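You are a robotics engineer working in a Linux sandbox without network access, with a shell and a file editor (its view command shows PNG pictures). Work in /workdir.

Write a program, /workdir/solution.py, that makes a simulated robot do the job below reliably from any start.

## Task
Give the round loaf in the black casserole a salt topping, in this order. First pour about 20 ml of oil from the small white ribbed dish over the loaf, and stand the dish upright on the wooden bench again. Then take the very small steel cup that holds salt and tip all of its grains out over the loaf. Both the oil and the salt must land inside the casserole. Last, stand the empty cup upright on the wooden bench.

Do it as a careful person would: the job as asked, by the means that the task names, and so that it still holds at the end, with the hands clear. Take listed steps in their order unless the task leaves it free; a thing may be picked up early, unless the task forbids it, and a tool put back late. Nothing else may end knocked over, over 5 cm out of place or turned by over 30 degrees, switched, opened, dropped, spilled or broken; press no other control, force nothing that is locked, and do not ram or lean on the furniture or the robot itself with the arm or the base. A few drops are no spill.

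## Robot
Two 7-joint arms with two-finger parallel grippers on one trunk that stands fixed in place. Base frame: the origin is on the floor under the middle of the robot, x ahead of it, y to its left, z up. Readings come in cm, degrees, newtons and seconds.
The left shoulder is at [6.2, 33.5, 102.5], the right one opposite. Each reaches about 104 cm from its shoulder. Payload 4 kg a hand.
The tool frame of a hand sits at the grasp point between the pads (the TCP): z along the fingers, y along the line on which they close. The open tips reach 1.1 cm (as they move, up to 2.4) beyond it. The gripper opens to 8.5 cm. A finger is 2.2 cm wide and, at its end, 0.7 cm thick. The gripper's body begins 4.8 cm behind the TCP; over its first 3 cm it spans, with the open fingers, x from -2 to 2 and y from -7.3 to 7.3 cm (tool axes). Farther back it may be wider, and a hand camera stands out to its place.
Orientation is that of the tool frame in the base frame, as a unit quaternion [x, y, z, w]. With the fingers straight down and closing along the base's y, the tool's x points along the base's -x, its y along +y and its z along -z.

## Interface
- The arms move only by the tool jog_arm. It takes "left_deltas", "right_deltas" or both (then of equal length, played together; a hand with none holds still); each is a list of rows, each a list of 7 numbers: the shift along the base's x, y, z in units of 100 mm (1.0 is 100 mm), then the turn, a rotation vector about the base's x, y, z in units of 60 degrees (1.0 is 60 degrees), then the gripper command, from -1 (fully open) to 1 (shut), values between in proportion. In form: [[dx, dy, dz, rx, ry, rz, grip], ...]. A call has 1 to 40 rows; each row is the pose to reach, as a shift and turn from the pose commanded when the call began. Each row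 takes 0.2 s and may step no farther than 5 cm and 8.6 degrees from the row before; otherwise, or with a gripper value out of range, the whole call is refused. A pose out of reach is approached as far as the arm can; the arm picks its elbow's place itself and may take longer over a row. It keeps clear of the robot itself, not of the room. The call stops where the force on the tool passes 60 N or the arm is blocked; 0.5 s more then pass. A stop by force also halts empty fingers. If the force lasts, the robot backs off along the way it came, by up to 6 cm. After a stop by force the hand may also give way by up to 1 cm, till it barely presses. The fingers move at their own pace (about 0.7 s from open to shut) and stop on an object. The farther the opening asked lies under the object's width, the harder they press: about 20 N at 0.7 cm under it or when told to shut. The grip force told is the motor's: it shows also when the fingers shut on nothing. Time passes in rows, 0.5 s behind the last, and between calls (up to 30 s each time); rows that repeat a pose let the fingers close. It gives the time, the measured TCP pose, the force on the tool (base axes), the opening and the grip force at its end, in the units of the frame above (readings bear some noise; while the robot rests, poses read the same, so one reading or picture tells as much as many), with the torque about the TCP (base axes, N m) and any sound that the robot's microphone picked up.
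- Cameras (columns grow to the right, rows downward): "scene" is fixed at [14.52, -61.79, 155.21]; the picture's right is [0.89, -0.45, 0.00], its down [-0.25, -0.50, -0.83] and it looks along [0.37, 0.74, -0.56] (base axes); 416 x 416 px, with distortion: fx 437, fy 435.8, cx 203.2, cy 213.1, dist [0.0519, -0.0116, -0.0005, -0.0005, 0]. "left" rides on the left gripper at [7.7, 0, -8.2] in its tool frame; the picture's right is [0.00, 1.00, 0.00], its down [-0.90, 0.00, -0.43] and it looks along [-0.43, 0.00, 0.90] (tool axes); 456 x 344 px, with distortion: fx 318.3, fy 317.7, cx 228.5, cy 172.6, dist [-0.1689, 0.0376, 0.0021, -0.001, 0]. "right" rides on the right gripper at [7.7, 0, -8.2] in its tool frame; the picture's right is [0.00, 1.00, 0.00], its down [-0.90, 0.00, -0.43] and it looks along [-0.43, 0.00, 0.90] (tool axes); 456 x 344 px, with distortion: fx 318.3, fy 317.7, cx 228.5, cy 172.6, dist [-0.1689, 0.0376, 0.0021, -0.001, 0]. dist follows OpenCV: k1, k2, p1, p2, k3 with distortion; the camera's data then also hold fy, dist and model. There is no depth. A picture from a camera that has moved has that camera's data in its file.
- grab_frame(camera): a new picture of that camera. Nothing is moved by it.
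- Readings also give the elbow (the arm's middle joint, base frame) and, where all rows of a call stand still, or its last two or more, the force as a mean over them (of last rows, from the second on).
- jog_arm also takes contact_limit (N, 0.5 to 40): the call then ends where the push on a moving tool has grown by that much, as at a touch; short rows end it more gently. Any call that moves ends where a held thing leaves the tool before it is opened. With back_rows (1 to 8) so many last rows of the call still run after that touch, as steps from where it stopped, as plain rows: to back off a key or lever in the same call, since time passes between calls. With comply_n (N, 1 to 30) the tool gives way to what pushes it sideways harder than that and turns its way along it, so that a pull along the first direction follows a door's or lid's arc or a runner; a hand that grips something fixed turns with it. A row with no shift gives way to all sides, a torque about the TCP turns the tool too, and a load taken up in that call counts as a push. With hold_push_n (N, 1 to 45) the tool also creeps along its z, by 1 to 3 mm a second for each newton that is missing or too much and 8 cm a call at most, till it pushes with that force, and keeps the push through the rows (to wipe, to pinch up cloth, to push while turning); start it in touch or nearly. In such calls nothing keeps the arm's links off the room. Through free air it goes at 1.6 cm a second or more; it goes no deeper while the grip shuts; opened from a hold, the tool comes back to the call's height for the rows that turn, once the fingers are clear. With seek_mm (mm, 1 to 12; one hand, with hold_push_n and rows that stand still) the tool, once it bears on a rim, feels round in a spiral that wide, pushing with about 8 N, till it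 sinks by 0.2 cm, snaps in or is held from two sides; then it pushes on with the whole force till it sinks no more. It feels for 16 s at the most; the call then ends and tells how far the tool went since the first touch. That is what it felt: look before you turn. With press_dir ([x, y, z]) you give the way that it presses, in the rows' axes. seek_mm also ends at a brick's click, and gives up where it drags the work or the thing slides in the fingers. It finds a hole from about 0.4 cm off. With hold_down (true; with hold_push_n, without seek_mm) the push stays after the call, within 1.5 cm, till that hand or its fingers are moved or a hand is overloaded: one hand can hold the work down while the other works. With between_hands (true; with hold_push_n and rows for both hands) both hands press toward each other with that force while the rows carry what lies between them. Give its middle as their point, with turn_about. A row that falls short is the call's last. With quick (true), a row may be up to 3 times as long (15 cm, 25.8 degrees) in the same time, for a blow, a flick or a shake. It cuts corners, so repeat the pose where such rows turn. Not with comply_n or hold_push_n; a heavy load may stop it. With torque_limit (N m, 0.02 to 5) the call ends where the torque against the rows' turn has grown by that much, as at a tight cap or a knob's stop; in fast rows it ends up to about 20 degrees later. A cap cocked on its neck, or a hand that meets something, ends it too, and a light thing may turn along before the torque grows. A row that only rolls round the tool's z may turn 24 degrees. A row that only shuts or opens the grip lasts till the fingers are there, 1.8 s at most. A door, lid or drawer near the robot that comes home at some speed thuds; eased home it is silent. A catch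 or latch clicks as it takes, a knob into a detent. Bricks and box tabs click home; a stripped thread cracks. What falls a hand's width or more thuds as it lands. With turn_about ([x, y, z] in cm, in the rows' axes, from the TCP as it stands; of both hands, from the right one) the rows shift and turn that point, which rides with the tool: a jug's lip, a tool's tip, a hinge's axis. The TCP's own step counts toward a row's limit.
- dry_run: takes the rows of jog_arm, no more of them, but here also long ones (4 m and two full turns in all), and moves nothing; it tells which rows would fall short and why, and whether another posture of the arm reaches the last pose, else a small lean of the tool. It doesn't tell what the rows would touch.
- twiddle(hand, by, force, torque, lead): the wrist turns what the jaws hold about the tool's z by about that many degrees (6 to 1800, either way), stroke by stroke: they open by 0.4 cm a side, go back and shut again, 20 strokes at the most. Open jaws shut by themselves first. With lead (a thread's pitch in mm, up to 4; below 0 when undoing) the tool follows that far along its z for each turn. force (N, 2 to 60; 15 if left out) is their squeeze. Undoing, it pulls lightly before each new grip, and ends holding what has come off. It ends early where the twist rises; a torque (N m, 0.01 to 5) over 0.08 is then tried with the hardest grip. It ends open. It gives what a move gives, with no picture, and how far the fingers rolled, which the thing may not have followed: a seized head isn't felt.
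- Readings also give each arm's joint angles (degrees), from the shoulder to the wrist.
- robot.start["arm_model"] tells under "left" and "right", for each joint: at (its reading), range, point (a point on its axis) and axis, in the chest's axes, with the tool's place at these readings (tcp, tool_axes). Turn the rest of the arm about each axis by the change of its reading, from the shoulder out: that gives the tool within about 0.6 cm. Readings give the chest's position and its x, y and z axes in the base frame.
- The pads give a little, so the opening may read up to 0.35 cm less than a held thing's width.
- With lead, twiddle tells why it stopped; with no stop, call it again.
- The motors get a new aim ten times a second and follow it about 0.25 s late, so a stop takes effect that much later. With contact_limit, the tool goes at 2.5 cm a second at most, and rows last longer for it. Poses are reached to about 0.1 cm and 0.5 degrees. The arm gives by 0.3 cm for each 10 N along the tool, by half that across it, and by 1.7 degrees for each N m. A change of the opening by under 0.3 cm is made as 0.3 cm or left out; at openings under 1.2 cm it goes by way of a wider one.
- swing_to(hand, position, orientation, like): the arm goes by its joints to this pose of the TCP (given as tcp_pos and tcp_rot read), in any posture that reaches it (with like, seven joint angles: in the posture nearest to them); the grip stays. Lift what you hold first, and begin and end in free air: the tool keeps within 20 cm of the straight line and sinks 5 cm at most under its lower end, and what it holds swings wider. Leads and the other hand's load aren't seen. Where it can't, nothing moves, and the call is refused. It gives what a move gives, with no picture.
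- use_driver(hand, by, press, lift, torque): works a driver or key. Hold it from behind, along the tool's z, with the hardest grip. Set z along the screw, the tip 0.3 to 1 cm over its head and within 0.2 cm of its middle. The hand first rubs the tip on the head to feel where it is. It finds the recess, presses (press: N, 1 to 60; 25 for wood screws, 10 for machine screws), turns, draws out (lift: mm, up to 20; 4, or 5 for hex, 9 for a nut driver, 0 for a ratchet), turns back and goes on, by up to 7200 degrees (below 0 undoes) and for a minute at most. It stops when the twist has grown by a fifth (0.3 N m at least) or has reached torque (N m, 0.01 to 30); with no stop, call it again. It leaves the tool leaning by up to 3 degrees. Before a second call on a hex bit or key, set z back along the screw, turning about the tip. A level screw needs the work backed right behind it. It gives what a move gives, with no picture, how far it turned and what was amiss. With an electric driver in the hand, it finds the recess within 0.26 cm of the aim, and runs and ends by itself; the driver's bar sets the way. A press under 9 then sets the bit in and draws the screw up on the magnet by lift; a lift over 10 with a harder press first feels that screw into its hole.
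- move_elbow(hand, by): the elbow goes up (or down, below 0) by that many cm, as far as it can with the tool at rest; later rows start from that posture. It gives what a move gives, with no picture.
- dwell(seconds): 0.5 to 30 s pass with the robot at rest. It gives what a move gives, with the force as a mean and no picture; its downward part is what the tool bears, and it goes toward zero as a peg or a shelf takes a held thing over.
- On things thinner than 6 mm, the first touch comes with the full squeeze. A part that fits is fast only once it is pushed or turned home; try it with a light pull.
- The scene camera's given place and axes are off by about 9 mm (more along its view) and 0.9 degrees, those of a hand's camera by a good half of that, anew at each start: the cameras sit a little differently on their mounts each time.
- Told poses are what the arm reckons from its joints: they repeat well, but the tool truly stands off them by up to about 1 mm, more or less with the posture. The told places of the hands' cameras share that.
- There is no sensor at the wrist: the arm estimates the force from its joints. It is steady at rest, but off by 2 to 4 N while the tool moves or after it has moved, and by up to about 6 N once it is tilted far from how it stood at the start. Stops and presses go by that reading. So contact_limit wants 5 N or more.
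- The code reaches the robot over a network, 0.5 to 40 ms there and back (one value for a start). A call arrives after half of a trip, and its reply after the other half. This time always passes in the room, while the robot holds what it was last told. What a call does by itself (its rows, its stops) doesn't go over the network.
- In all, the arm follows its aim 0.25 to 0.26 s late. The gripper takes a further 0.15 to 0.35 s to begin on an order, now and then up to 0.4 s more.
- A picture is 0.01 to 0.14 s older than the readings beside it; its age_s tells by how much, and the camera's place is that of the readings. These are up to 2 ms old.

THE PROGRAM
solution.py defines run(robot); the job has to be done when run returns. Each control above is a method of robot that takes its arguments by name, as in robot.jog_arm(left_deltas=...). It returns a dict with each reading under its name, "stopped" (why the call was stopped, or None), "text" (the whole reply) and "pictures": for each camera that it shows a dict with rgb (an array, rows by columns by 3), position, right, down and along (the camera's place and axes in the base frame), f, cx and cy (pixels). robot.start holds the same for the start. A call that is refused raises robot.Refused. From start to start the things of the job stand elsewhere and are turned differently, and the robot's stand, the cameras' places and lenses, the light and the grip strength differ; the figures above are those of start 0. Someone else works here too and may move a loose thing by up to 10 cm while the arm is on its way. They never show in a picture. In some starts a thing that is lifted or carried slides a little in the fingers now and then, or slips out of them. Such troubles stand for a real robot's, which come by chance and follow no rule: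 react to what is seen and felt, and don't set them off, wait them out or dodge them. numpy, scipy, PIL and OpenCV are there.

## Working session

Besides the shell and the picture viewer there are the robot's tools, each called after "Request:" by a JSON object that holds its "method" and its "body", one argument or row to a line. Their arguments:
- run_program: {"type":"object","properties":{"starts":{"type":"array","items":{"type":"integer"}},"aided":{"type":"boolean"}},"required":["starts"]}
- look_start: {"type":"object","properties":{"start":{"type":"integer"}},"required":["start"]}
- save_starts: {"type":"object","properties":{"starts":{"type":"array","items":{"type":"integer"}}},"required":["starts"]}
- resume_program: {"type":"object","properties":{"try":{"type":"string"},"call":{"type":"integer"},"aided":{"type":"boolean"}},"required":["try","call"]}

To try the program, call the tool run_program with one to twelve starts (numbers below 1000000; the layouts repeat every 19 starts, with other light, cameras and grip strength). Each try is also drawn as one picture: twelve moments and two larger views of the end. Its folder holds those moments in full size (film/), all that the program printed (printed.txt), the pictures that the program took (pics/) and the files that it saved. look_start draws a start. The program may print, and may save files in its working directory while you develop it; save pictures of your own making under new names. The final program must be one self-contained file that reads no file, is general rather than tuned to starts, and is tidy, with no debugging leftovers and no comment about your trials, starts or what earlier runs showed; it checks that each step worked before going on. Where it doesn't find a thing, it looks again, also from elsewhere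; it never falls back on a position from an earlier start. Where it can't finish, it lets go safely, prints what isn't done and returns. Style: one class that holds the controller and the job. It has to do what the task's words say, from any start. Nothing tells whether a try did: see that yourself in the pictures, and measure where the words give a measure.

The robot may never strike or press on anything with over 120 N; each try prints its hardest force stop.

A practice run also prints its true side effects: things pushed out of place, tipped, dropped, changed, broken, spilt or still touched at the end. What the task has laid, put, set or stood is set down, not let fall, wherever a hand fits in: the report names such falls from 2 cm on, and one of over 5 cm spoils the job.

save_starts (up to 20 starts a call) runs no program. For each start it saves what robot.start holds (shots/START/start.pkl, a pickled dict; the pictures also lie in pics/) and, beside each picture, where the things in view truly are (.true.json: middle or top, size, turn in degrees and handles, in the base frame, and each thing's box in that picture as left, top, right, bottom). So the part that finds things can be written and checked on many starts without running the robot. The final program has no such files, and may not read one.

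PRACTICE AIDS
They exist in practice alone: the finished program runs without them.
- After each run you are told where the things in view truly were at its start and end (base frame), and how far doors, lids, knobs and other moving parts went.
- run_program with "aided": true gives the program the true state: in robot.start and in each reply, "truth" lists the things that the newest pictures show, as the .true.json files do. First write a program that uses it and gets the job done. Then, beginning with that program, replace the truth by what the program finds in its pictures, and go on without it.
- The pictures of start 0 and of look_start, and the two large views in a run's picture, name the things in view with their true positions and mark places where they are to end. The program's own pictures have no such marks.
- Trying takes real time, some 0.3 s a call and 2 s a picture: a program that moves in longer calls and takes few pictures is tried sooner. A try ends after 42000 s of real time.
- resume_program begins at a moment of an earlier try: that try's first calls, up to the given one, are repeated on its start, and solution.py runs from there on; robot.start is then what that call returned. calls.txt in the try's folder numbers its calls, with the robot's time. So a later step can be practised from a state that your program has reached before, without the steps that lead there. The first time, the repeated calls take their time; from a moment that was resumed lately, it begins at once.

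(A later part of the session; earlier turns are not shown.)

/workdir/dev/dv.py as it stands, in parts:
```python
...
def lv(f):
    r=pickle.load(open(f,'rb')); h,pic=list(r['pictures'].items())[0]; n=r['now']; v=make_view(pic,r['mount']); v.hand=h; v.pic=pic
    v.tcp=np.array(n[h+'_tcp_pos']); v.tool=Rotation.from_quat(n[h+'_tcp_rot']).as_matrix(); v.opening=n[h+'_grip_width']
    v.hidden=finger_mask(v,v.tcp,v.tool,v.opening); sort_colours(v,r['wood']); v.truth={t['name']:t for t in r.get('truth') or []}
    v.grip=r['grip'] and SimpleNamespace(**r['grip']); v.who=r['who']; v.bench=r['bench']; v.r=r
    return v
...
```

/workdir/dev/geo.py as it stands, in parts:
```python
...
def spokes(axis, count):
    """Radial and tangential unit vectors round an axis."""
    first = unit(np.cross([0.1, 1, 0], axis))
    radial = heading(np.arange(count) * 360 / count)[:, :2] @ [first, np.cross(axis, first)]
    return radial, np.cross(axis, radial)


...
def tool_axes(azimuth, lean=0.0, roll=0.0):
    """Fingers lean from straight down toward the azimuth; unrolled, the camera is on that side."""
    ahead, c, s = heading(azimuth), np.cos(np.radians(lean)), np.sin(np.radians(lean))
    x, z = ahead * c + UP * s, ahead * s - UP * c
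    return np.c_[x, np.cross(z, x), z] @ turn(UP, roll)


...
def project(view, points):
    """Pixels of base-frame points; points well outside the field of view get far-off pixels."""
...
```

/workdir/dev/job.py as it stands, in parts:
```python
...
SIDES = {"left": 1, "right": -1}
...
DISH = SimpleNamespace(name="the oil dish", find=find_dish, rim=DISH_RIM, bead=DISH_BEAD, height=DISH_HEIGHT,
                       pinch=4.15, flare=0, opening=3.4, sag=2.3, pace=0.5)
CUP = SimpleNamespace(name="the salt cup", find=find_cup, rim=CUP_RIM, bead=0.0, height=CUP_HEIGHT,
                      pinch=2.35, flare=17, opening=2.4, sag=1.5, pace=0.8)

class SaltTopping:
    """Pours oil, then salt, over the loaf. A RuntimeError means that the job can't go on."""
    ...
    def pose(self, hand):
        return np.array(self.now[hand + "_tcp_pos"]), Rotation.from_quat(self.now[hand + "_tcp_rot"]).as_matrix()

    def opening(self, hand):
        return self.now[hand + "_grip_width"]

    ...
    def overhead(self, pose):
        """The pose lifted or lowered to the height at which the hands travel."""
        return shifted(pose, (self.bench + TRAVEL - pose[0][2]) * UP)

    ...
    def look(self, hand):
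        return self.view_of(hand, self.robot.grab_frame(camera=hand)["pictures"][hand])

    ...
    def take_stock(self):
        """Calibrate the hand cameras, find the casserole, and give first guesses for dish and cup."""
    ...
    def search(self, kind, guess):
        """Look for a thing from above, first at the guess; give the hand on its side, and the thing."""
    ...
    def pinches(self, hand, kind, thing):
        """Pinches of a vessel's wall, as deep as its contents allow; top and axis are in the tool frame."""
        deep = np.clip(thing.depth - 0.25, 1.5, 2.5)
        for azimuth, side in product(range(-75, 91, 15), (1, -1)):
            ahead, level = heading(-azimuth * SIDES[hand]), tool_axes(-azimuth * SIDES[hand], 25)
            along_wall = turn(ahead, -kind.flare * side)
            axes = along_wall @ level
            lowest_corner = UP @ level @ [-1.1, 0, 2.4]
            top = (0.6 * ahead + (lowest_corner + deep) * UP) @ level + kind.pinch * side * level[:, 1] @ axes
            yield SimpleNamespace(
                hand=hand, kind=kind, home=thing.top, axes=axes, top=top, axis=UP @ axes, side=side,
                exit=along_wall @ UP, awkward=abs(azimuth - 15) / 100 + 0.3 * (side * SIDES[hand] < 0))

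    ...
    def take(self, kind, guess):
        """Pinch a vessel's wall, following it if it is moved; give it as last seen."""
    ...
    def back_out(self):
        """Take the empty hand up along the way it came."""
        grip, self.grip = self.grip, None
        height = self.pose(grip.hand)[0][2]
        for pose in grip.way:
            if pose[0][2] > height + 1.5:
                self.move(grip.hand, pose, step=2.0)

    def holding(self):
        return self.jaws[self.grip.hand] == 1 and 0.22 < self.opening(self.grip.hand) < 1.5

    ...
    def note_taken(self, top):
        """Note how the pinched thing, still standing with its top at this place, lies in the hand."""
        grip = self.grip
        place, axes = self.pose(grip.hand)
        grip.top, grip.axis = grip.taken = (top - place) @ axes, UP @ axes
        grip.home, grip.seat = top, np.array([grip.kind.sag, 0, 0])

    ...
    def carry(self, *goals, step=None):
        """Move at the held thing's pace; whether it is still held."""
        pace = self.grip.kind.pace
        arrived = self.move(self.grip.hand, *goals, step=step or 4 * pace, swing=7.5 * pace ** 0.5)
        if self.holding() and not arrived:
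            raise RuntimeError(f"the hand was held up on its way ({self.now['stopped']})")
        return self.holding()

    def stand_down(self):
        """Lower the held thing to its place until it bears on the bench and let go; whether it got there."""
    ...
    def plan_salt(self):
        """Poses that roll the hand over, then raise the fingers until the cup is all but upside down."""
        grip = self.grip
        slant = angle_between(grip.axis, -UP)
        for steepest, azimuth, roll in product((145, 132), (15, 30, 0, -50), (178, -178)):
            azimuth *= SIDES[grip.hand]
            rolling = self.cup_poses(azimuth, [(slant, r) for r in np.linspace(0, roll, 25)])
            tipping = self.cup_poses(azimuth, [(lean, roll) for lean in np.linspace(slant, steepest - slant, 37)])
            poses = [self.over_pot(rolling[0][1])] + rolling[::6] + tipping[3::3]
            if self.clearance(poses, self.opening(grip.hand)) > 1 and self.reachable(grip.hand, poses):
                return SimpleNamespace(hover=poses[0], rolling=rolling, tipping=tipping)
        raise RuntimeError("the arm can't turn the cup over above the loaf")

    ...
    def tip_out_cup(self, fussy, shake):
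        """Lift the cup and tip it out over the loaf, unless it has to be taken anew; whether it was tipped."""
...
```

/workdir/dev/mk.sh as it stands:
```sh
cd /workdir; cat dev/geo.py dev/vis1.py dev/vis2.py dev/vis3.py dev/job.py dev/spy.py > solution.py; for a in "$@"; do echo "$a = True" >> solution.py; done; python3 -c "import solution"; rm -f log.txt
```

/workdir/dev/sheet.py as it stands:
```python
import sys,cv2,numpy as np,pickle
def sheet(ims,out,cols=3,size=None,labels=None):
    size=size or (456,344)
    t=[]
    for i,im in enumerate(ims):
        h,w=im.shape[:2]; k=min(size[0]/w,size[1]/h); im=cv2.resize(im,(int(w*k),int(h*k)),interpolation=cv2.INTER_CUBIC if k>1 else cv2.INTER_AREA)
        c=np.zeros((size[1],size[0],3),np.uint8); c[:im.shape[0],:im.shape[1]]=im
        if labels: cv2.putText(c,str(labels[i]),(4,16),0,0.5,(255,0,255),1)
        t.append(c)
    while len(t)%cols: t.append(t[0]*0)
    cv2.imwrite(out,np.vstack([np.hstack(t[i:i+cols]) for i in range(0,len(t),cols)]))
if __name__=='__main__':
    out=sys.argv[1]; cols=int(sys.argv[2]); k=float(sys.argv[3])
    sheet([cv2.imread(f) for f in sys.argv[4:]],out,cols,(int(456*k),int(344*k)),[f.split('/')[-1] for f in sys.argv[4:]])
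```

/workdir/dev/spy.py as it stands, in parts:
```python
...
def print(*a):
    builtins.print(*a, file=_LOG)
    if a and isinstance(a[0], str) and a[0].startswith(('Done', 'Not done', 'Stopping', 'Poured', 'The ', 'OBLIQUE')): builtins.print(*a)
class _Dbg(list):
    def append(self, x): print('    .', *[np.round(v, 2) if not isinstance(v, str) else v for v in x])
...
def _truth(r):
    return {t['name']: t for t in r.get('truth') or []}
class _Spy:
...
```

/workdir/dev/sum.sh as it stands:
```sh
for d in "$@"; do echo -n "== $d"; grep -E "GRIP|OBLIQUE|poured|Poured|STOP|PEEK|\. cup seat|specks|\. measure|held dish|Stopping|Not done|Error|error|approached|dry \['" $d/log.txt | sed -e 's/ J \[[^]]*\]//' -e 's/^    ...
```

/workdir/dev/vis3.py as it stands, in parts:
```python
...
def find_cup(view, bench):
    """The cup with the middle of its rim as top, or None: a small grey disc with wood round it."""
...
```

```bash
cd /workdir && sh dev/sum.sh runs/021_* | cut -c1-900; grep -E "TRUE|cup seat|thud" runs/021_start23/log.txt | sed -e 's/ J \[[^]]*\]//' | cut -c1-190 | head -8; grep -E "TRUE" runs/021_start32/log.txt | sed -e 's/TRUE mid \[[^]]*\]//' -e 's/est mid \[[^]]*\]//' -e 's/  */ /g' | cut -c1-150
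```

```text
== runs/021_start0specks 0.44; specks 0.48; 
salt cup [49.92 26.35 89.92] 0 az -8 side -1 room 2.08 w 0.77 force 19.1; cup seat [1.5 0. 0. ]; cup seat [1.5 0. 0. ]; cup seat [ 1.5 0. -0.1]; specks 0.03; specks 0.04; Not done: pour the oil; stand the dish on the bench; 
== runs/021_start20specks 0.54; specks 0.68; 
salt cup [40.56 31.04 89.86] 0 az -23 side -1 room 4.36 w 0.81 force 35.1; cup seat [1.5 0. 0. ]; cup seat [ 1.5 0. -0.1]; cup seat [ 1.5 -12. -0.1]; 41 t=83.5 l n=6 [39.37, 28.65, 90.98] w 0.63 STOP stopped in row 6 (left hand): the force on the tool changed by as much; specks 0.5; specks 0.81; 
salt cup [40.72 31.09 89.87] 0 az -23 side -1 room 4.19 w 0.69 force 34.7; cup seat [ 1.5 0. -0.1]; cup seat [ 1.5 2. -0.1]; cup seat [ 1.5 2. -0.1]; 85 t=162.5 l n=6 [39.53, 28.59, 90.71] w 0.63 STOP stopped in row 6 (left hand): the force on the tool changed by as muc; specks 0.05; specks 0.04; Not done: pour the oil; stand the dish on the bench; 
== runs/021_start22specks 0.31; specks 0.41; specks 0.49; 
salt cup [41.92 24.4 89.9 ] 0 az -23 side -1 room 4.36 w 0.75 force 36.4; cup seat [1.5 0. 0. ]; cup seat [ 1.5 -6. 0. ]; cup seat [ 1.5 -14. 0.1]; 41 t=81.5 l n=6 [40.61, 21.67, 91.61] w 0.55 STOP stopped in row 4 (left hand): the force on the tool changed by as much; specks 0.05; specks 0.05; Not done: pour the oil; stand the dish on the bench; 
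== runs/021_start23specks 0.58; specks 0.54; 
salt cup [45.64 31.06 89.85] 0 az -23 side -1 room 3.7 w 0.77 force 43.9; cup seat [ 1.5 -12. 0.1]; cup seat [ 1.5 -12. 0.1]; cup seat [ 1.5 -14. 0.4]; 41 t=81.4 l n=6 [44.44, 28.62, 90.8] w 0.0 STOP stopped in row 6 (left hand): the held thing left the tool; the commande; specks 0.83; specks 0.23; Stopping: the salt cup isn't to be seen standing on the bench; Not done: pour the oil; stand the dish on the bench; tip out the salt; stand the cup on the bench; 
== runs/021_start28specks 0.51; specks 0.43; 
salt cup [46.44 26.03 89.99] 0 az -23 side -1 room 2.75 w 0.68 force 36.6; cup seat [1.5 0. 0. ]; cup seat [ 1.5 2. -0.1]; cup seat [ 1.5 2. -0.1]; specks 0.05; specks 0.04; Not done: pour the oil; stand the dish on the bench; 
== runs/021_start32specks 0.53; specks 0.51; specks 0.55; 
salt cup [49.63 32.48 89.82] 0 az -23 side -1 room 2.5 w 0.76 force 31.6; cup seat [ 1.5 0. -0.1]; cup seat [ 1.5 0. -0.1]; cup seat [ 1.5 -4. -0.1]; 41 t=83.3 l n=6 [48.33, 30.0, 90.77] w 0.68 STOP stopped in row 6 (left hand): the force on the tool changed by as much ; specks 0.05; specks 0.06; Not done: pour the oil; stand the dish on the bench; 
16 t=32.2 l n=3 [44.44, 28.71, 90.65] w 0.77 TRUE mid [-0.62 -1.93  2.72] tilt 2 | est mid [-0.75 -1.79  3.03] tilt 0.1   
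18 t=33.3 l n=3 [44.29, 28.42, 91.66] w 0.77 TRUE mid [-0.64 -1.9   2.71] tilt 2 | est mid [-0.61 -1.7   2.81] tilt 0.1   
19 t=35.9 l n=10 [43.94, 26.99, 96.46] w 0.61 TRUE mid [-0.53 -2.04  3.54] tilt 9 | est mid [-0.61 -1.7   2.81] tilt 0.6   
    . cup seat [  1.5 -12.    0.1]
21 t=38.0 l n=8 [43.9, 27.03, 113.05] w 0.61 TRUE mid [-0.55 -2.03  3.48] tilt 9 | est mid [-0.22 -1.64  3.1 ] tilt 11.8   
23 t=40.9 l n=12 [54.92, 4.83, 113.01] w 0.61 TRUE mid [-0.63 -2.04  3.58] tilt 5 | est mid [-0.22 -1.64  3.1 ] tilt 0.2   
    . cup seat [  1.5 -12.    0.1]
27 t=41.9 l n=2 [56.15, 5.38, 113.07] w 0.61 TRUE mid [-0.53 -2.05  3.57] tilt 5 | est mid [-0.22 -1.64  3.1 ] tilt 0.1   
16 t=33.4 l n=3 [48.35, 30.08, 90.64] w 0.76 J [ 35 15 24 131 44 12 -36 15 27 143] tilt 2 | tilt 0.2 
18 t=34.6 l n=3 [48.29, 29.89, 91.71] w 0.76 J [ 34 13 22 130 42 15 -34 14 28 143] tilt 2 | tilt 0.3 
19 t=37.1 l n=10 [47.94, 28.38, 96.36] w 0.76 J [ 34 7 17 125 34 27 -27 11 30 144] tilt 2 | tilt 0.4 
21 t=39.4 l n=8 [47.95, 28.45, 113.17] w 0.76 J [ 32 -4 13 102 21 59 -7 4 35 144] tilt 2 | tilt 1.5 
23 t=41.8 l n=9 [52.82, 10.58, 113.14] w 0.76 J [ 45 14 8 83 24 66 -22 13 26 143] tilt 3 | tilt 0.4 
27 t=43.1 l n=3 [56.69, 10.41, 113.16] w 0.76 J [ 42 18 8 77 23 66 -18 16 25 142] tilt 3 | tilt 0.1 
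28 t=44.6 l n=5 [56.7, 10.3, 104.29] w 0.76 J [ 43 21 9 90 26 52 -26 17 23 142] tilt 3 | tilt 0.1 
29 t=50.2 l n=25 [58.1, 14.13, 105.87] w 0.76 J [ 14 21 -25 88 39 58 148 20 30 142] tilt 60 | tilt 61.3 
30 t=58.7 l n=40 [55.78, 13.53, 116.22] w 0.76 J [ 54 41 6 126 119 105 46 23 11 134] tilt 144 | tilt 145.1 
31 t=63.1 l n=19 [58.06, 14.14, 105.78] w 0.72 J [ 20 20 -17 89 35 56 150 20 29 142] tilt 57 | tilt 61.3 
32 t=68.6 l n=25 [56.68, 10.43, 104.38] w 0.68 J [ 48 21 16 90 22 51 -22 16 22 142] tilt 7 | tilt 0.1 
33 t=69.6 l n=2 [56.71, 10.26, 104.39] w 0.68 J [ 48 21 16 90 22 51 -23 16 22 142] tilt 7 | tilt 0.1 
36 t=71.2 l n=5 [56.72, 10.28, 113.16] w 0.68 J [ 47 18 15 77 20 66 -16 15 24 142] tilt 7 | tilt 3.8 
37 t=73.8 l n=10 [47.86, 28.45, 113.1] w 0.68 J [ 38 -2 19 99 21 63 -6 6 34 145] tilt 4 | tilt 0.2 
38 t=75.5 l n=6 [47.93, 28.38, 102.33] w 0.68 J [ 36 3 18 115 25 44 -14 8 32 144] tilt 4 | tilt 0.2 
39 t=76.9 l n=4 [47.84, 28.45, 96.33] w 0.68 J [ 36 9 19 122 30 32 -21 12 30 144] tilt 4 | tilt 0.2 
40 t=81.4 l n=20 [48.28, 29.79, 91.59] w 0.68 J [ 37 15 24 127 32 20 -24 15 27 143] tilt 4 | tilt 0.1 
41 t=83.3 l n=6 [48.33, 30.0, 90.77] w 0.68 J [ 36 16 24 128 32 18 -23 16 27 143] tilt 4 | tilt 0.6 STOP stopped in row 6 (left hand): the force on th
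```

```bash
cd /workdir && grep -E "TRUE|cup seat|thud" runs/021_start23/log.txt | sed -e 's/ J \[[^]]*\]//' -e 's/  */ /g' | cut -c1-150 | sed -n 9,24p;  grep -E "TRUE|cup seat|thud" runs/021_start22/log.txt | sed -e 's/ J \[[^]]*\]//' -e 's/  */ /g' | cut -c1-150 | sed -n '1p;8p;11,24p'; cat > dev/t26.py <<'EOF'
exec(open('dev/dv.py').read())
from PIL import Image
ims=[]
for d in sys.argv[1:]:
    for f in sorted(glob.glob(d+'/p*.pkl'))[:9]:
        v=lv(f)
        if v.who[0] in('find_cup_seat','do_salt'):
            top=v.tcp+v.tool@v.grip.top if v.opening<1.5 else v.grip.home
            c=project(v,top); s=3.6*v.lens[0,0]/np.linalg.norm(top-v.eye); k=140/s
            im=cv2.warpAffine((255*(v.rgb/255.)**0.6).astype(np.uint8),np.array([[k,0,140-k*c[0]],[0,k,140-k*c[1]]]),(280,280),flags=cv2.INTER_CUBIC)
            if v.who[0]=='find_cup_seat':
              for q in project(v,top+2.68*spokes(v.tool@v.grip.axis,40)[0]): cv2.circle(im,tuple(np.round((q-c)*k+140).astype(int)),1,(255,255,0),-1)
            ims.append(im)
n=5
Image.fromarray(np.vstack([np.hstack(ims[i:i+n]) for i in range(0,len(ims),n)])).save('dev/v.png')
EOF
python3 dev/t26.py runs/021_start23 runs/021_start22 runs/021_start20
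```

```text
28 t=43.4 l n=5 [55.96, 5.43, 104.46] w 0.61 TRUE mid [-0.58 -2.06 3.57] tilt 5 | est mid [-0.22 -1.64 3.1 ] tilt 0.3 
29 t=48.9 l n=25 [58.73, 8.49, 105.95] w 0.61 TRUE mid [-0.49 -1.75 3.59] tilt 44 | est mid [-0.22 -1.64 3.1 ] tilt 44.7 
30 t=57.5 l n=40 [55.34, 7.51, 119.91] w 0.61 TRUE mid [-0.51 -1.89 3.59] tilt 144 | est mid [-0.22 -1.64 3.1 ] tilt 145.0 
31 t=61.5 l n=18 [58.75, 8.42, 105.92] w 0.61 TRUE mid [-0.49 -1.78 3.55] tilt 44 | est mid [-0.22 -1.64 3.1 ] tilt 44.8 
32 t=67.0 l n=25 [56.03, 5.49, 104.52] w 0.61 TRUE mid [-0.48 -2.09 3.66] tilt 3 | est mid [-0.22 -1.64 3.1 ] tilt 0.3 
33 t=68.0 l n=2 [56.11, 5.38, 104.46] w 0.61 TRUE mid [-0.48 -1.97 3.66] tilt 3 | est mid [-0.22 -1.64 3.1 ] tilt 0.1 
 . cup seat [ 1.5 -14. 0.4]
36 t=69.5 l n=5 [56.05, 5.39, 113.12] w 0.32 TRUE mid [-1.26 -1.92 4.48] tilt 3 | est mid [-0.27 -1.64 3.39] tilt 1.6 
37 t=72.2 l n=11 [44.04, 26.91, 112.98] w 0.32 TRUE mid [-1.24 -1.88 4.47] tilt 3 | est mid [-0.27 -1.64 3.39] tilt 0.3 
38 t=73.9 l n=6 [44.0, 26.73, 102.87] w 0.32 TRUE mid [-1.17 -1.89 4.47] tilt 3 | est mid [-0.27 -1.64 3.39] tilt 0.4 
39 t=75.2 l n=4 [44.06, 26.93, 96.93] w 0.29 TRUE mid [-1.18 -1.86 4.52] tilt 4 | est mid [-0.27 -1.64 3.39] tilt 0.5 
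40 t=79.7 l n=20 [44.42, 28.21, 92.22] w 0.29 TRUE mid [-1.1 -2.1 4.37] tilt 3 | est mid [-0.27 -1.64 3.39] tilt 0.3 
41 t=81.4 l n=6 [44.44, 28.62, 90.8] w 0.0 TRUE mid [-0.86 -2.66 2.47] tilt 73 | est mid [-0.27 -1.64 3.39] tilt 0.2 STOP stopped in row 6 (left hand)
16 t=32.5 l n=3 [40.69, 21.97, 90.7] w 0.75 TRUE mid [-0.55 -1.87 2.78] tilt 2 | est mid [-0.75 -1.79 3.03] tilt 0.3 
27 t=42.2 l n=3 [51.52, 0.39, 113.07] w 0.68 TRUE mid [-0.41 -1.86 3.02] tilt 3 | est mid [-0.37 -1.7 2.96] tilt 0.3 
30 t=57.7 l n=40 [50.71, 3.34, 118.31] w 0.6 TRUE mid [-0.19 -1.84 3.29] tilt 138 | est mid [-0.37 -1.7 2.96] tilt 144.8 
31 t=61.8 l n=18 [53.47, 3.98, 105.78] w 0.6 TRUE mid [-0.22 -1.89 3.2 ] tilt 45 | est mid [-0.37 -1.7 2.96] tilt 51.5 
32 t=67.4 l n=25 [51.52, 0.44, 104.36] w 0.6 TRUE mid [-0.17 -1.93 3.22] tilt 7 | est mid [-0.37 -1.7 2.96] tilt 0.3 
33 t=68.3 l n=2 [51.49, 0.47, 104.36] w 0.6 TRUE mid [-0.14 -1.91 3.24] tilt 7 | est mid [-0.37 -1.7 2.96] tilt 0.2 
 . cup seat [ 1.5 -14. 0.1]
36 t=69.9 l n=5 [51.43, 0.47, 113.09] w 0.6 TRUE mid [-0.18 -1.89 3.24] tilt 7 | est mid [-0.1 -1.7 3.13] tilt 7.6 
37 t=72.6 l n=11 [40.25, 20.28, 113.03] w 0.6 TRUE mid [-0.23 -1.87 3.2 ] tilt 3 | est mid [-0.1 -1.7 3.13] tilt 0.6 
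38 t=74.3 l n=6 [40.19, 20.16, 102.68] w 0.6 TRUE mid [-0.22 -1.9 3.26] tilt 3 | est mid [-0.1 -1.7 3.13] tilt 0.1 
39 t=75.6 l n=4 [40.22, 20.24, 96.65] w 0.6 TRUE mid [-0.24 -1.92 3.23] tilt 3 | est mid [-0.1 -1.7 3.13] tilt 0.1 
40 t=80.2 l n=20 [40.6, 21.64, 91.97] w 0.55 TRUE mid [-0.28 -1.85 3.87] tilt 2 | est mid [-0.1 -1.7 3.13] tilt 0.1 
41 t=81.5 l n=6 [40.61, 21.67, 91.61] w 0.55 TRUE mid [-0.31 -1.93 3.82] tilt 2 | est mid [-0.1 -1.7 3.13] tilt 0.1 STOP stopped in row 4 (left hand):Traceback (most recent call last):
  File "/workdir/dev/t26.py", line 15, in <module>
    Image.fromarray(np.vstack([np.hstack(ims[i:i+n]) for i in range(0,len(ims),n)])).save('dev/v.png')
                    ~~~~~~~~~^^^^^^^^^^^^^^^^^^^^^^^^^^^^^^^^^^^^^^^^^^^^^^^^^^^^^^
    return _nx.concatenate(arrs, 0, dtype=dtype, casting=casting)
           ~~~~~~~~~~~~~~~^^^^^^^^^^^^^^^^^^^^^^^^^^^^^^^^^^^^^^^
ValueError: all the input array dimensions except for the concatenation axis must match exactly, but along dimension 1, the array at index 0 has size 1400 and the array at index 2 has size 1120
```

View /workdir/dev/v.png

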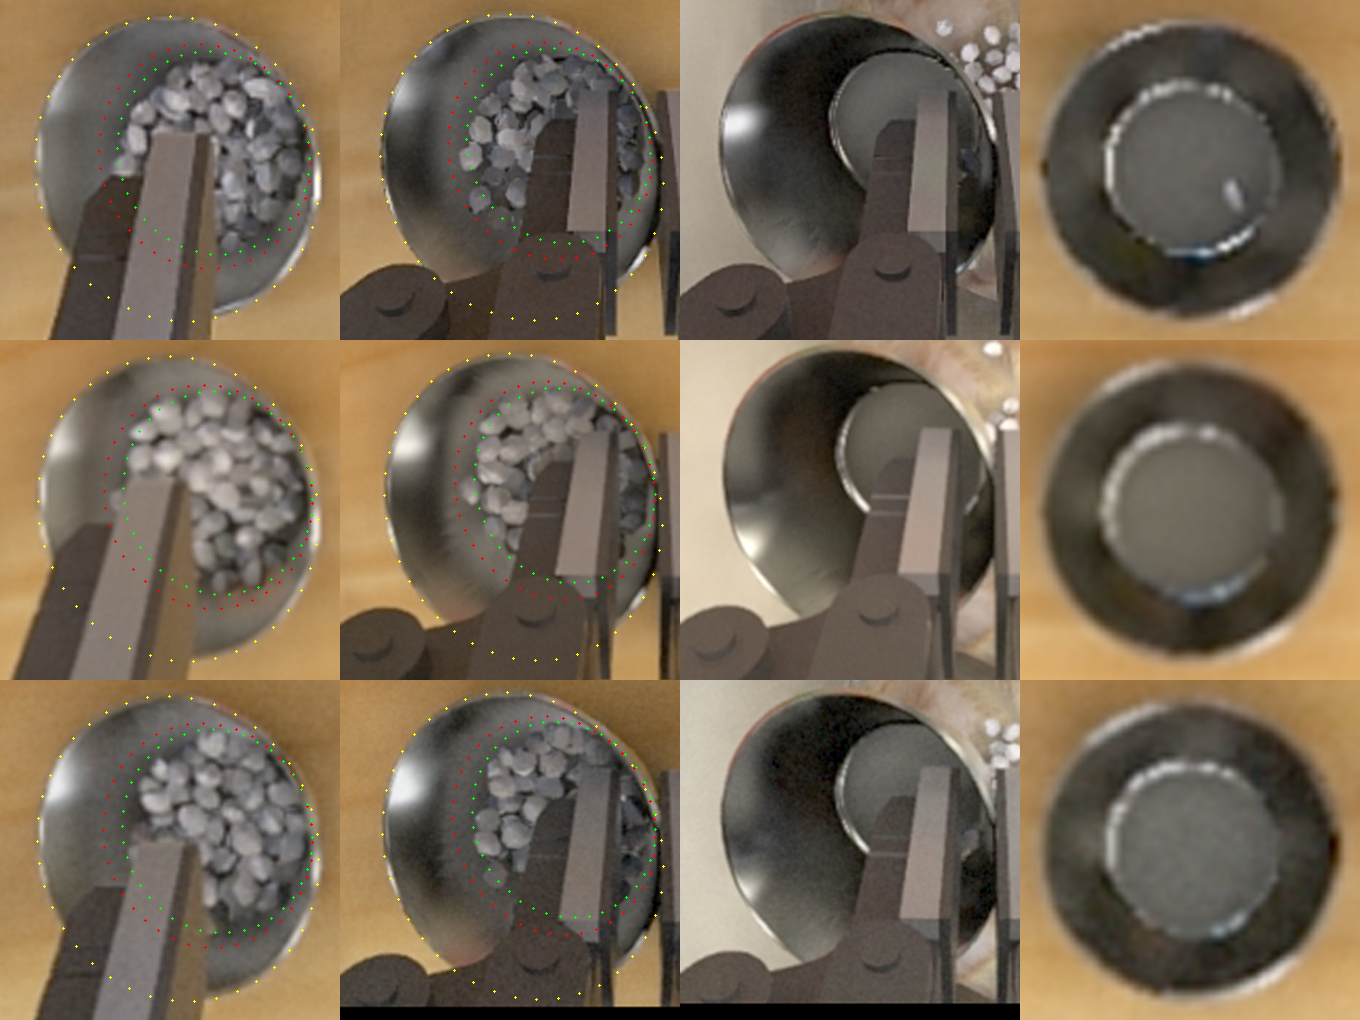

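```bash
cd /workdir && python3 - <<'EOF'
s=open('dev/job.py').read()
s=s.replace("tool_axes(-azimuth * SIDES[hand], 25)","tool_axes(-azimuth * SIDES[hand], kind.lean)")
s=s.replace("top = (0.6 * ahead + ","top = (1.5 * level[2, 0] * ahead + ")
s=s.replace("pinch=4.15, flare=0,","pinch=4.15, flare=0, lean=25,").replace("pinch=2.35, flare=17,","pinch=2.35, flare=17, lean=0,")
s=s.replace("for steepest, azimuth, roll in product((145, 132),","for steepest, azimuth, roll in product((138, 128),")
open('dev/job.py','w').write(s)
EOF
cat > dev/e11.py <<'EOF'

def run(robot):
    spy=_Spy(robot); j=spy.job=SaltTopping(spy); h='left'
    def mid():
        T=_truth(j.now).get('steel measuring cup'); p,R=j.pose(h)
        return (np.array(T['centre'])-p)@R if T else np.zeros(3)
    dish,guess=j.take_stock(); out=[]
    for n in range(4):
        seen=j.take(CUP,guess); g=j.grip; w0=j.opening(h)
        j.note_taken((find_cup(j.look(h),j.bench) or seen).top); m0=mid(); ds=[]
        def find_cup_seat():
            j.look(h); d=mid()-m0; ds.append(round(float(np.linalg.norm(d)),1))
            if j.holding(): g.top=g.taken[0]+d
        j.find_cup_seat=find_cup_seat
        j.tip_out_cup(False,False)
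        if j.holding() and j.carry(j.overhead(j.pose(h)),*g.way[:1:-1]): find_cup_seat()
        w1=j.opening(h); ok=j.stand_down(); j.back_out()
        builtins.print(round(g.room,1),w0,w1,ds,ok,end=' ')
        try: cup=j.search(CUP,g.home)[1]
        except RuntimeError: builtins.print('LOST'); return
        builtins.print('' if cup.empty else 'GRAINS',end='| '); guess=cup.top
EOF
(cat dev/geo.py dev/vis1.py dev/vis2.py dev/vis3.py dev/job.py dev/spy.py dev/e11.py; echo "CUP.lean=0; SALT_DEPTH=1.95") > solution.py
```

```text
(no output)
```

Request:
{"method": "run_program", "body": {
  "starts": [32,20,22,23,28],
  "aided": true
}}

```text
start 32: the program ran to its end; ended at 369 s after 199 calls; force stops 0; side effects: none; picture: runs/022_start32/film.png
truly, at the start (base frame, cm): oil dish middle [60.3, -7.9, 89.3], turned -53.0 degrees; casserole middle [57.0, 12.0, 92.6], turned 0.0 degrees; steel measuring cup middle [49.6, 32.5, 88.5], turned 57.0 degrees; jar lid middle [50.4, 47.0, 102.7], turned -90.0 degrees; sourdough loaf middle [56.9, 12.0, 91.0]; process poster board middle [79.7, 5.6, 123.0], turned -90.0 degrees
truly, at the end (base frame, cm): oil dish middle [60.3, -7.9, 89.3], turned -53.0 degrees; casserole middle [57.0, 12.0, 92.6], turned 0.0 degrees; timber bench top [63.0, -50.0, 87.0], turned -90.0 degrees; steel measuring cup middle [43.9, 28.9, 88.5], turned 62.0 degrees; jar lid middle [50.4, 47.0, 102.7], turned -90.0 degrees; wide starter jar middle [50.4, 47.0, 95.2], turned -90.0 degrees; cream mug middle [61.0, 45.4, 102.5], turned 100.0 degrees; small ribbed bowl lid middle [63.6, 41.9, 96.9], turned -90.0 degrees; sourdough loaf middle [56.9, 12.0, 91.0]; small ribbed bowl middle [63.6, 41.9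, 92.2], turned -90.0 degrees; small sieve middle [50.7, -66.6, 106.5], turned -149.0 degrees; salt jar lid middle [56.7, -42.0, 94.7], turned -90.0 degrees; salt jar middle [56.7, -42.0, 91.1], turned -90.0 degrees; flour tub lid middle [57.6, -69.2, 104.7], turned -95.0 degrees; small bran box middle [62.6, -66.9, 107.4], turned -95.0 degrees
2.5 0.64 0.6 [0.2, 0.3, 0.9, 1.0] True | 3.0 0.6 0.56 [0.1, 0.2, 0.8, 0.8] True | 2.9 0.6 0.56 [0.1, 0.2, 0.4, 0.9] True | 2.9 0.6 0.6 [0.1, 0.2, 0.2, 0.0] True |

start 20: the program ran to its end; ended at 289 s after 161 calls; force stops 0; side effects: lid cup tipped; lid cup was dropped, not set down; picture: runs/022_start20/film.png
truly, at the start (base frame, cm): oil dish middle [55.7, -13.8, 89.3], turned -70.0 degrees; casserole middle [52.0, 7.0, 92.6], turned 0.0 degrees; steel measuring cup middle [40.4, 31.0, 88.5], turned 25.0 degrees; jar lid middle [45.4, 42.0, 102.7], turned -90.0 degrees; sourdough loaf middle [51.9, 7.0, 91.0]; cream mug middle [56.0, 40.4, 102.5], turned 100.0 degrees; process poster board middle [74.7, 0.6, 123.0], turned -90.0 degrees; wide starter jar middle [45.4, 42.0, 95.2], turned -90.0 degrees; small ribbed bowl lid middle [58.6, 36.9, 96.9], turned -90.0 degrees; small ribbed bowl middle [58.6, 36.9, 92.2], turned -90.0 degrees
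truly, at the end (base frame, cm): oil dish middle [55.7, -13.8, 89.3], turned -70.0 degrees; casserole middle [52.0, 7.0, 92.6], turned 0.0 degrees; steel measuring cup middle [57.3, 27.4, 89.2], turned 129.0 degrees; jar lid middle [45.4, 42.0, 102.7], turned -90.0 degrees; sourdough loaf middle [51.9, 7.0, 91.0]; cream mug middle [56.1, 40.4, 102.5], turned 100.0 degrees; wide starter jar middle [45.4, 42.0, 95.2], turned -90.0 degrees; small ribbed bowl lid middle [58.6, 36.9, 96.9], turned -90.0 degrees; small ribbed bowl middle [58.6, 36.9, 92.2], turned -90.0 degrees; process poster board middle [74.7, 0.6, 123.0], turned -90.0 degrees
3.1 0.63 0.6 [0.1, 0.1, 0.9, 0.9] True | 3.0 0.63 0.6 [0.2, 0.2, 0.4, 0.4] True | 3.1 0.6 0.0 [0.1, 0.7, 0.7] False LOST

start 22: the program ran to its end; ended at 311 s after 182 calls; force stops 0; side effects: none; picture: runs/022_start22/film.png
truly, at the start (base frame, cm): oil dish middle [40.7, -22.7, 89.3], turned 35.0 degrees; casserole middle [52.0, 2.0, 92.6], turned 0.0 degrees; timber bench top [58.0, -60.0, 87.0], turned -90.0 degrees; steel measuring cup middle [41.9, 24.4, 88.5], turned -80.0 degrees; jar lid middle [45.4, 37.0, 102.7], turned -90.0 degrees; cream mug middle [56.0, 35.4, 102.5], turned 100.0 degrees; wide starter jar middle [45.4, 37.0, 95.2], turned -90.0 degrees; sourdough loaf middle [51.9, 2.0, 91.0]; small ribbed bowl lid middle [58.6, 31.9, 96.9], turned -90.0 degrees; process poster board middle [74.7, -4.4, 123.0], turned -90.0 degrees; small ribbed bowl middle [58.6, 31.9, 92.2], turned -90.0 degrees
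truly, at the end (base frame, cm): oil dish middle [40.7, -22.7, 89.3], turned 35.0 degrees; casserole middle [52.0, 2.0, 92.6], turned 0.0 degrees; timber bench top [58.0, -60.0, 87.0], turned -90.0 degrees; steel measuring cup middle [41.9, 24.2, 88.5], turned -86.0 degrees; jar lid middle [45.4, 37.0, 102.7], turned -90.0 degrees; cream mug middle [56.0, 35.4, 102.5], turned 100.0 degrees; wide starter jar middle [45.4, 37.0, 95.2], turned -90.0 degrees; small ribbed bowl lid middle [58.6, 31.9, 96.9], turned -90.0 degrees; small ribbed bowl middle [58.6, 31.9, 92.2], turned -90.0 degrees; sourdough loaf middle [51.9, 2.0, 91.0]; salt jar lid middle [51.7, -52.0, 94.7], turned -90.0 degrees; salt jar middle [51.7, -52.0, 91.1], turned -90.0 degrees; small sieve middle [45.7, -76.6, 106.5], turned -149.0 degrees; recipe sign middle [71.6, -37.7, 104.0], turned -90.0 degrees; red box lid middle [57.5, -76.9, 109.5], turned -95.0 degrees
2.5 0.6 0.6 [0.0, 0.0, 0.1, 0.3] True GRAINS| 2.5 0.6 0.55 [0.1, 0.3, 0.7, 0.8] True GRAINS| 2.5 0.6 0.6 [0.1, 0.1, 0.3, 0.3] True | 2.5 0.6 0.55 [0.1, 0.4, 0.3, 0.4] True |

start 23: the program ran to its end; ended at 291 s after 173 calls; force stops 0; side effects: lid cup tipped; lid cup was dropped, not set down; picture: runs/022_start23/film.png
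truly, at the start (base frame, cm): oil dish middle [53.2, -35.3, 89.3], turned -103.0 degrees; casserole middle [57.0, 7.0, 92.6], turned 0.0 degrees; steel measuring cup middle [45.6, 31.2, 88.5], turned -121.0 degrees; jar lid middle [50.4, 42.0, 102.7], turned -90.0 degrees; cream mug middle [61.0, 40.4, 102.5], turned 100.0 degrees; wide starter jar middle [50.4, 42.0, 95.2], turned -90.0 degrees; sourdough loaf middle [56.9, 7.0, 91.0]; small ribbed bowl lid middle [63.6, 36.9, 96.9], turned -90.0 degrees
truly, at the end (base frame, cm): oil dish middle [53.2, -35.3, 89.3], turned -103.0 degrees; casserole middle [57.0, 7.0, 92.6], turned 0.0 degrees; steel measuring cup middle [66.5, 7.4, 92.0], turned -42.0 degrees; jar lid middle [50.4, 42.0, 102.7], turned -90.0 degrees; sourdough loaf middle [56.9, 7.0, 91.0]; wide starter jar middle [50.4, 42.0, 95.2], turned -90.0 degrees; cream mug middle [61.0, 40.4, 102.5], turned 100.0 degrees; small ribbed bowl lid middle [63.6, 36.9, 96.9], turned -90.0 degrees; process poster board middle [79.7, 0.6, 123.0], turned -90.0 degrees; small ribbed bowl middle [63.6, 36.9, 92.2], turned -90.0 degrees
2.5 0.61 0.58 [0.1, 1.1, 1.1, 1.1] True | 2.8 0.61 0.58 [0.1, 0.1, 0.6, 0.5] True | 2.9 0.61 0.0 [0.0, 0.2, 1.8] False LOST

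start 28: the program ran to its end; ended at 120 s after 67 calls; force stops 0; side effects: lid cup tipped; lid cup was dropped, not set down; picture: runs/022_start28/film.png
truly, at the start (base frame, cm): oil dish middle [46.9, -30.5, 89.3], turned -110.0 degrees; casserole middle [57.0, 7.0, 92.6], turned 0.0 degrees; timber bench top [63.0, -55.0, 87.0], turned -90.0 degrees; steel measuring cup middle [46.4, 26.0, 88.5], turned -11.0 degrees; jar lid middle [50.4, 42.0, 102.7], turned -90.0 degrees; cream mug middle [61.0, 40.4, 102.5], turned 100.0 degrees; sourdough loaf middle [56.9, 7.0, 91.0]; wide starter jar middle [50.4, 42.0, 95.2], turned -90.0 degrees; process poster board middle [79.7, 0.6, 123.0], turned -90.0 degrees; small ribbed bowl lid middle [63.6, 36.9, 96.9], turned -90.0 degrees
truly, at the end (base frame, cm): oil dish middle [46.9, -30.5, 89.3], turned -110.0 degrees; casserole middle [57.0, 7.0, 92.6], turned 0.0 degrees; timber bench top [63.0, -55.0, 87.0], turned -90.0 degrees; steel measuring cup middle [6.2, 37.6, 2.2], turned 44.0 degrees; jar lid middle [50.4, 42.0, 102.7], turned -90.0 degrees; sourdough loaf middle [56.9, 7.0, 91.0]; wide starter jar middle [50.4, 42.0, 95.2], turned -90.0 degrees; cream mug middle [61.0, 40.4, 102.5], turned 100.0 degrees; small ribbed bowl lid middle [63.6, 36.9, 96.9], turned -90.0 degrees; process poster board middle [79.7, 0.6, 123.0], turned -90.0 degrees; small ribbed bowl middle [63.6, 36.9, 92.2], turned -90.0 degrees
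truly, parts that move: thermometer box flap turns from 0 (shut) to 170 (open) degrees: -0 at the start, -0 to -0 on the way, -0 at the end
3.1 0.6 0.0 [0.1, 0.1, 1.1] False LOST
```

```bash
cd /workdir && cat > dev/slips.py <<'EOF'
import sys,re,numpy as np
np.set_printoptions(suppress=True,precision=1)
for d in sys.argv[1:]:
    print('==',d); last=None
    for l in open(d+'/log.txt'):
        m=re.match(r'(\d+) t=([\d.]+) (\w) n=(\d+) (\[.*?\]) w ([\d.]+) J \[.*?\] (?:TRUE mid \[(.*?)\] tilt (\d+))?',l)
        if not m: continue
        if not m[7]: last=None; continue
        cur=(float(m[2]),np.array(eval(m[5])),float(m[6]),np.array(m[7].split(),float),int(m[8]))
        if last is None: t0=cur[0]; print(' grip',m[3],t0,end=': ')
        elif np.linalg.norm(cur[3]-last[3])>0.33 and last[2]>0.1: print(f'[+{last[0]-t0:.0f}..{cur[0]-t0:.0f}s z {last[1][2]:.0f}>{cur[1][2]:.0f} xy {np.linalg.norm((cur[1]-last[1])[:2]):.0f} tilt {last[4]}>{cur[4]} d {cur[3]-last[3]} w {cur[2]}]',end=' ')
        last=cur
    print()
EOF
python3 dev/slips.py runs/022_* runs/021_* runs/019_* runs/012_* | sed 's/  */ /g'
```

```text
== runs/022_start20
 grip l 33.8: [+27..32s z 119>106 xy 4 tilt 138>35 d [-0. -0. 0.4] w 0.6] [+46..50s z 96>92 xy 1 tilt 1>2 d [-0.1 0. 0.6] w 0.57] grip l 114.2: [+32..37s z 106>104 xy 4 tilt 37>0 d [0. 0.2 0.3] w 0.6] grip l 195.1: [+6..9s z 113>113 xy 26 tilt 1>0 d [0.1 0.1 0.6] w 0.57] [+41..44s z 113>113 xy 23 tilt 0>44 d [10.6 2.6 20.8] w 0.0] 
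== runs/022_start22
 grip l 34.2: grip l 107.5: [+12..18s z 105>106 xy 4 tilt 0>34 d [-0. 0.1 0.4] w 0.55] grip l 177.1: [+32..39s z 105>104 xy 4 tilt 36>0 d [-0.1 -0.1 0.4] w 0.6] grip l 260.4: 
== runs/022_start23
 grip l 57.6: [+4..6s z 96>113 xy 0 tilt 1>0 d [-0. -0.1 0.7] w 0.61] [+6..9s z 113>113 xy 26 tilt 0>1 d [-0. 0.1 0.4] w 0.58] grip l 137.4: [+17..26s z 106>119 xy 4 tilt 34>138 d [-0. -0.1 0.5] w 0.58] grip l 215.9: [+9..10s z 113>113 xy 4 tilt 0>1 d [ 0. -0.1 0.6] w 0.58] [+17..26s z 106>119 xy 4 tilt 34>138 d [-0.2 -0.1 0.4] w 0.58] [+26..30s z 119>106 xy 4 tilt 138>33 d [0.1 0. 0.4] w 0.51] [+37..38s z 104>113 xy 0 tilt 1>97 d [ 2.1 -2.1 19.2] w 0.0] 
== runs/022_start28
 grip l 35.5: [+12..17s z 104>106 xy 4 tilt 0>34 d [ 0. -0.2 0.6] w 0.55] [+32..38s z 106>104 xy 4 tilt 34>0 d [0.1 0.1 0.4] w 0.55] [+40..42s z 113>113 xy 14 tilt 0>101 d [-21.9 31.2 45. ] w 0.0] 
== runs/022_start32
 grip l 36.1: [+27..31s z 119>106 xy 4 tilt 138>35 d [-0.1 0. 0.3] w 0.6] grip l 147.2: [+30..35s z 105>104 xy 4 tilt 34>1 d [-0.1 0.1 0.5] w 0.56] grip l 227.7: [+26..30s z 119>105 xy 4 tilt 138>34 d [0.1 0. 0.3] w 0.6] [+38..41s z 113>113 xy 25 tilt 1>0 d [0. 0. 0.4] w 0.56] grip l 308.2: 
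== runs/021_start0
 grip l 31.8: 
== runs/021_start20
 grip l 33.0: grip l 110.1: 
== runs/021_start22
 grip l 32.5: [+43..48s z 97>92 xy 1 tilt 3>2 d [-0. 0.1 0.6] w 0.55] 
== runs/021_start23
 grip l 32.2: [+1..4s z 92>96 xy 1 tilt 2>9 d [ 0.1 -0.1 0.8] w 0.61] [+36..37s z 104>113 xy 0 tilt 3>3 d [-0.8 0.1 0.8] w 0.32] [+48..49s z 92>91 xy 0 tilt 3>73 d [ 0.2 -0.6 -1.9] w 0.0] 
== runs/021_start28
 grip l 32.8: 
== runs/021_start32
 grip l 33.4: 
== runs/019_start20
 grip l 33.4: 
== runs/019_start22
 grip l 33.0: grip l 131.2: 
== runs/019_start32
 grip l 33.7: grip l 119.8: grip l 218.8: 
== runs/012_start20
 grip r 40.6: grip l 154.8: 
== runs/012_start21
 grip r 40.0: grip l 175.4: 
== runs/012_start22
 grip r 50.4: grip l 175.3: [+0..1s z 89>90 xy 0 tilt 0>0 d [-0.6 0. 0.7] w 5.25] grip l 213.3: 
== runs/012_start23
 grip r 48.1: grip l 201.4: grip l 242.1: [+4..5s z 95>101 xy 0 tilt 0>1 d [-0.3 -0. 0.3] w 5.31] 
== runs/012_start24
 grip r 51.2: grip l 181.1: 
== runs/012_start28
 grip r 50.8: grip r 160.9: grip l 322.8: 
== runs/012_start30
 grip r 41.6: grip l 159.4: 
== runs/012_start32
 grip r 48.0: grip l 161.8: grip l 201.7: grip l 242.2: grip l 379.3: [+4..6s z 95>101 xy 0 tilt 0>73 d [-6.1 -3.2 9.7] w 2.6] 
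```

```bash
cd /workdir && sed -i 's/for n in range(4):/for n in range(6):/' dev/e11.py && (cat dev/geo.py dev/vis1.py dev/vis2.py dev/vis3.py dev/job.py dev/spy.py dev/e11.py; echo "CUP.lean=28; SALT_DEPTH=2.35") > solution.py
```

```text
(no output)
```

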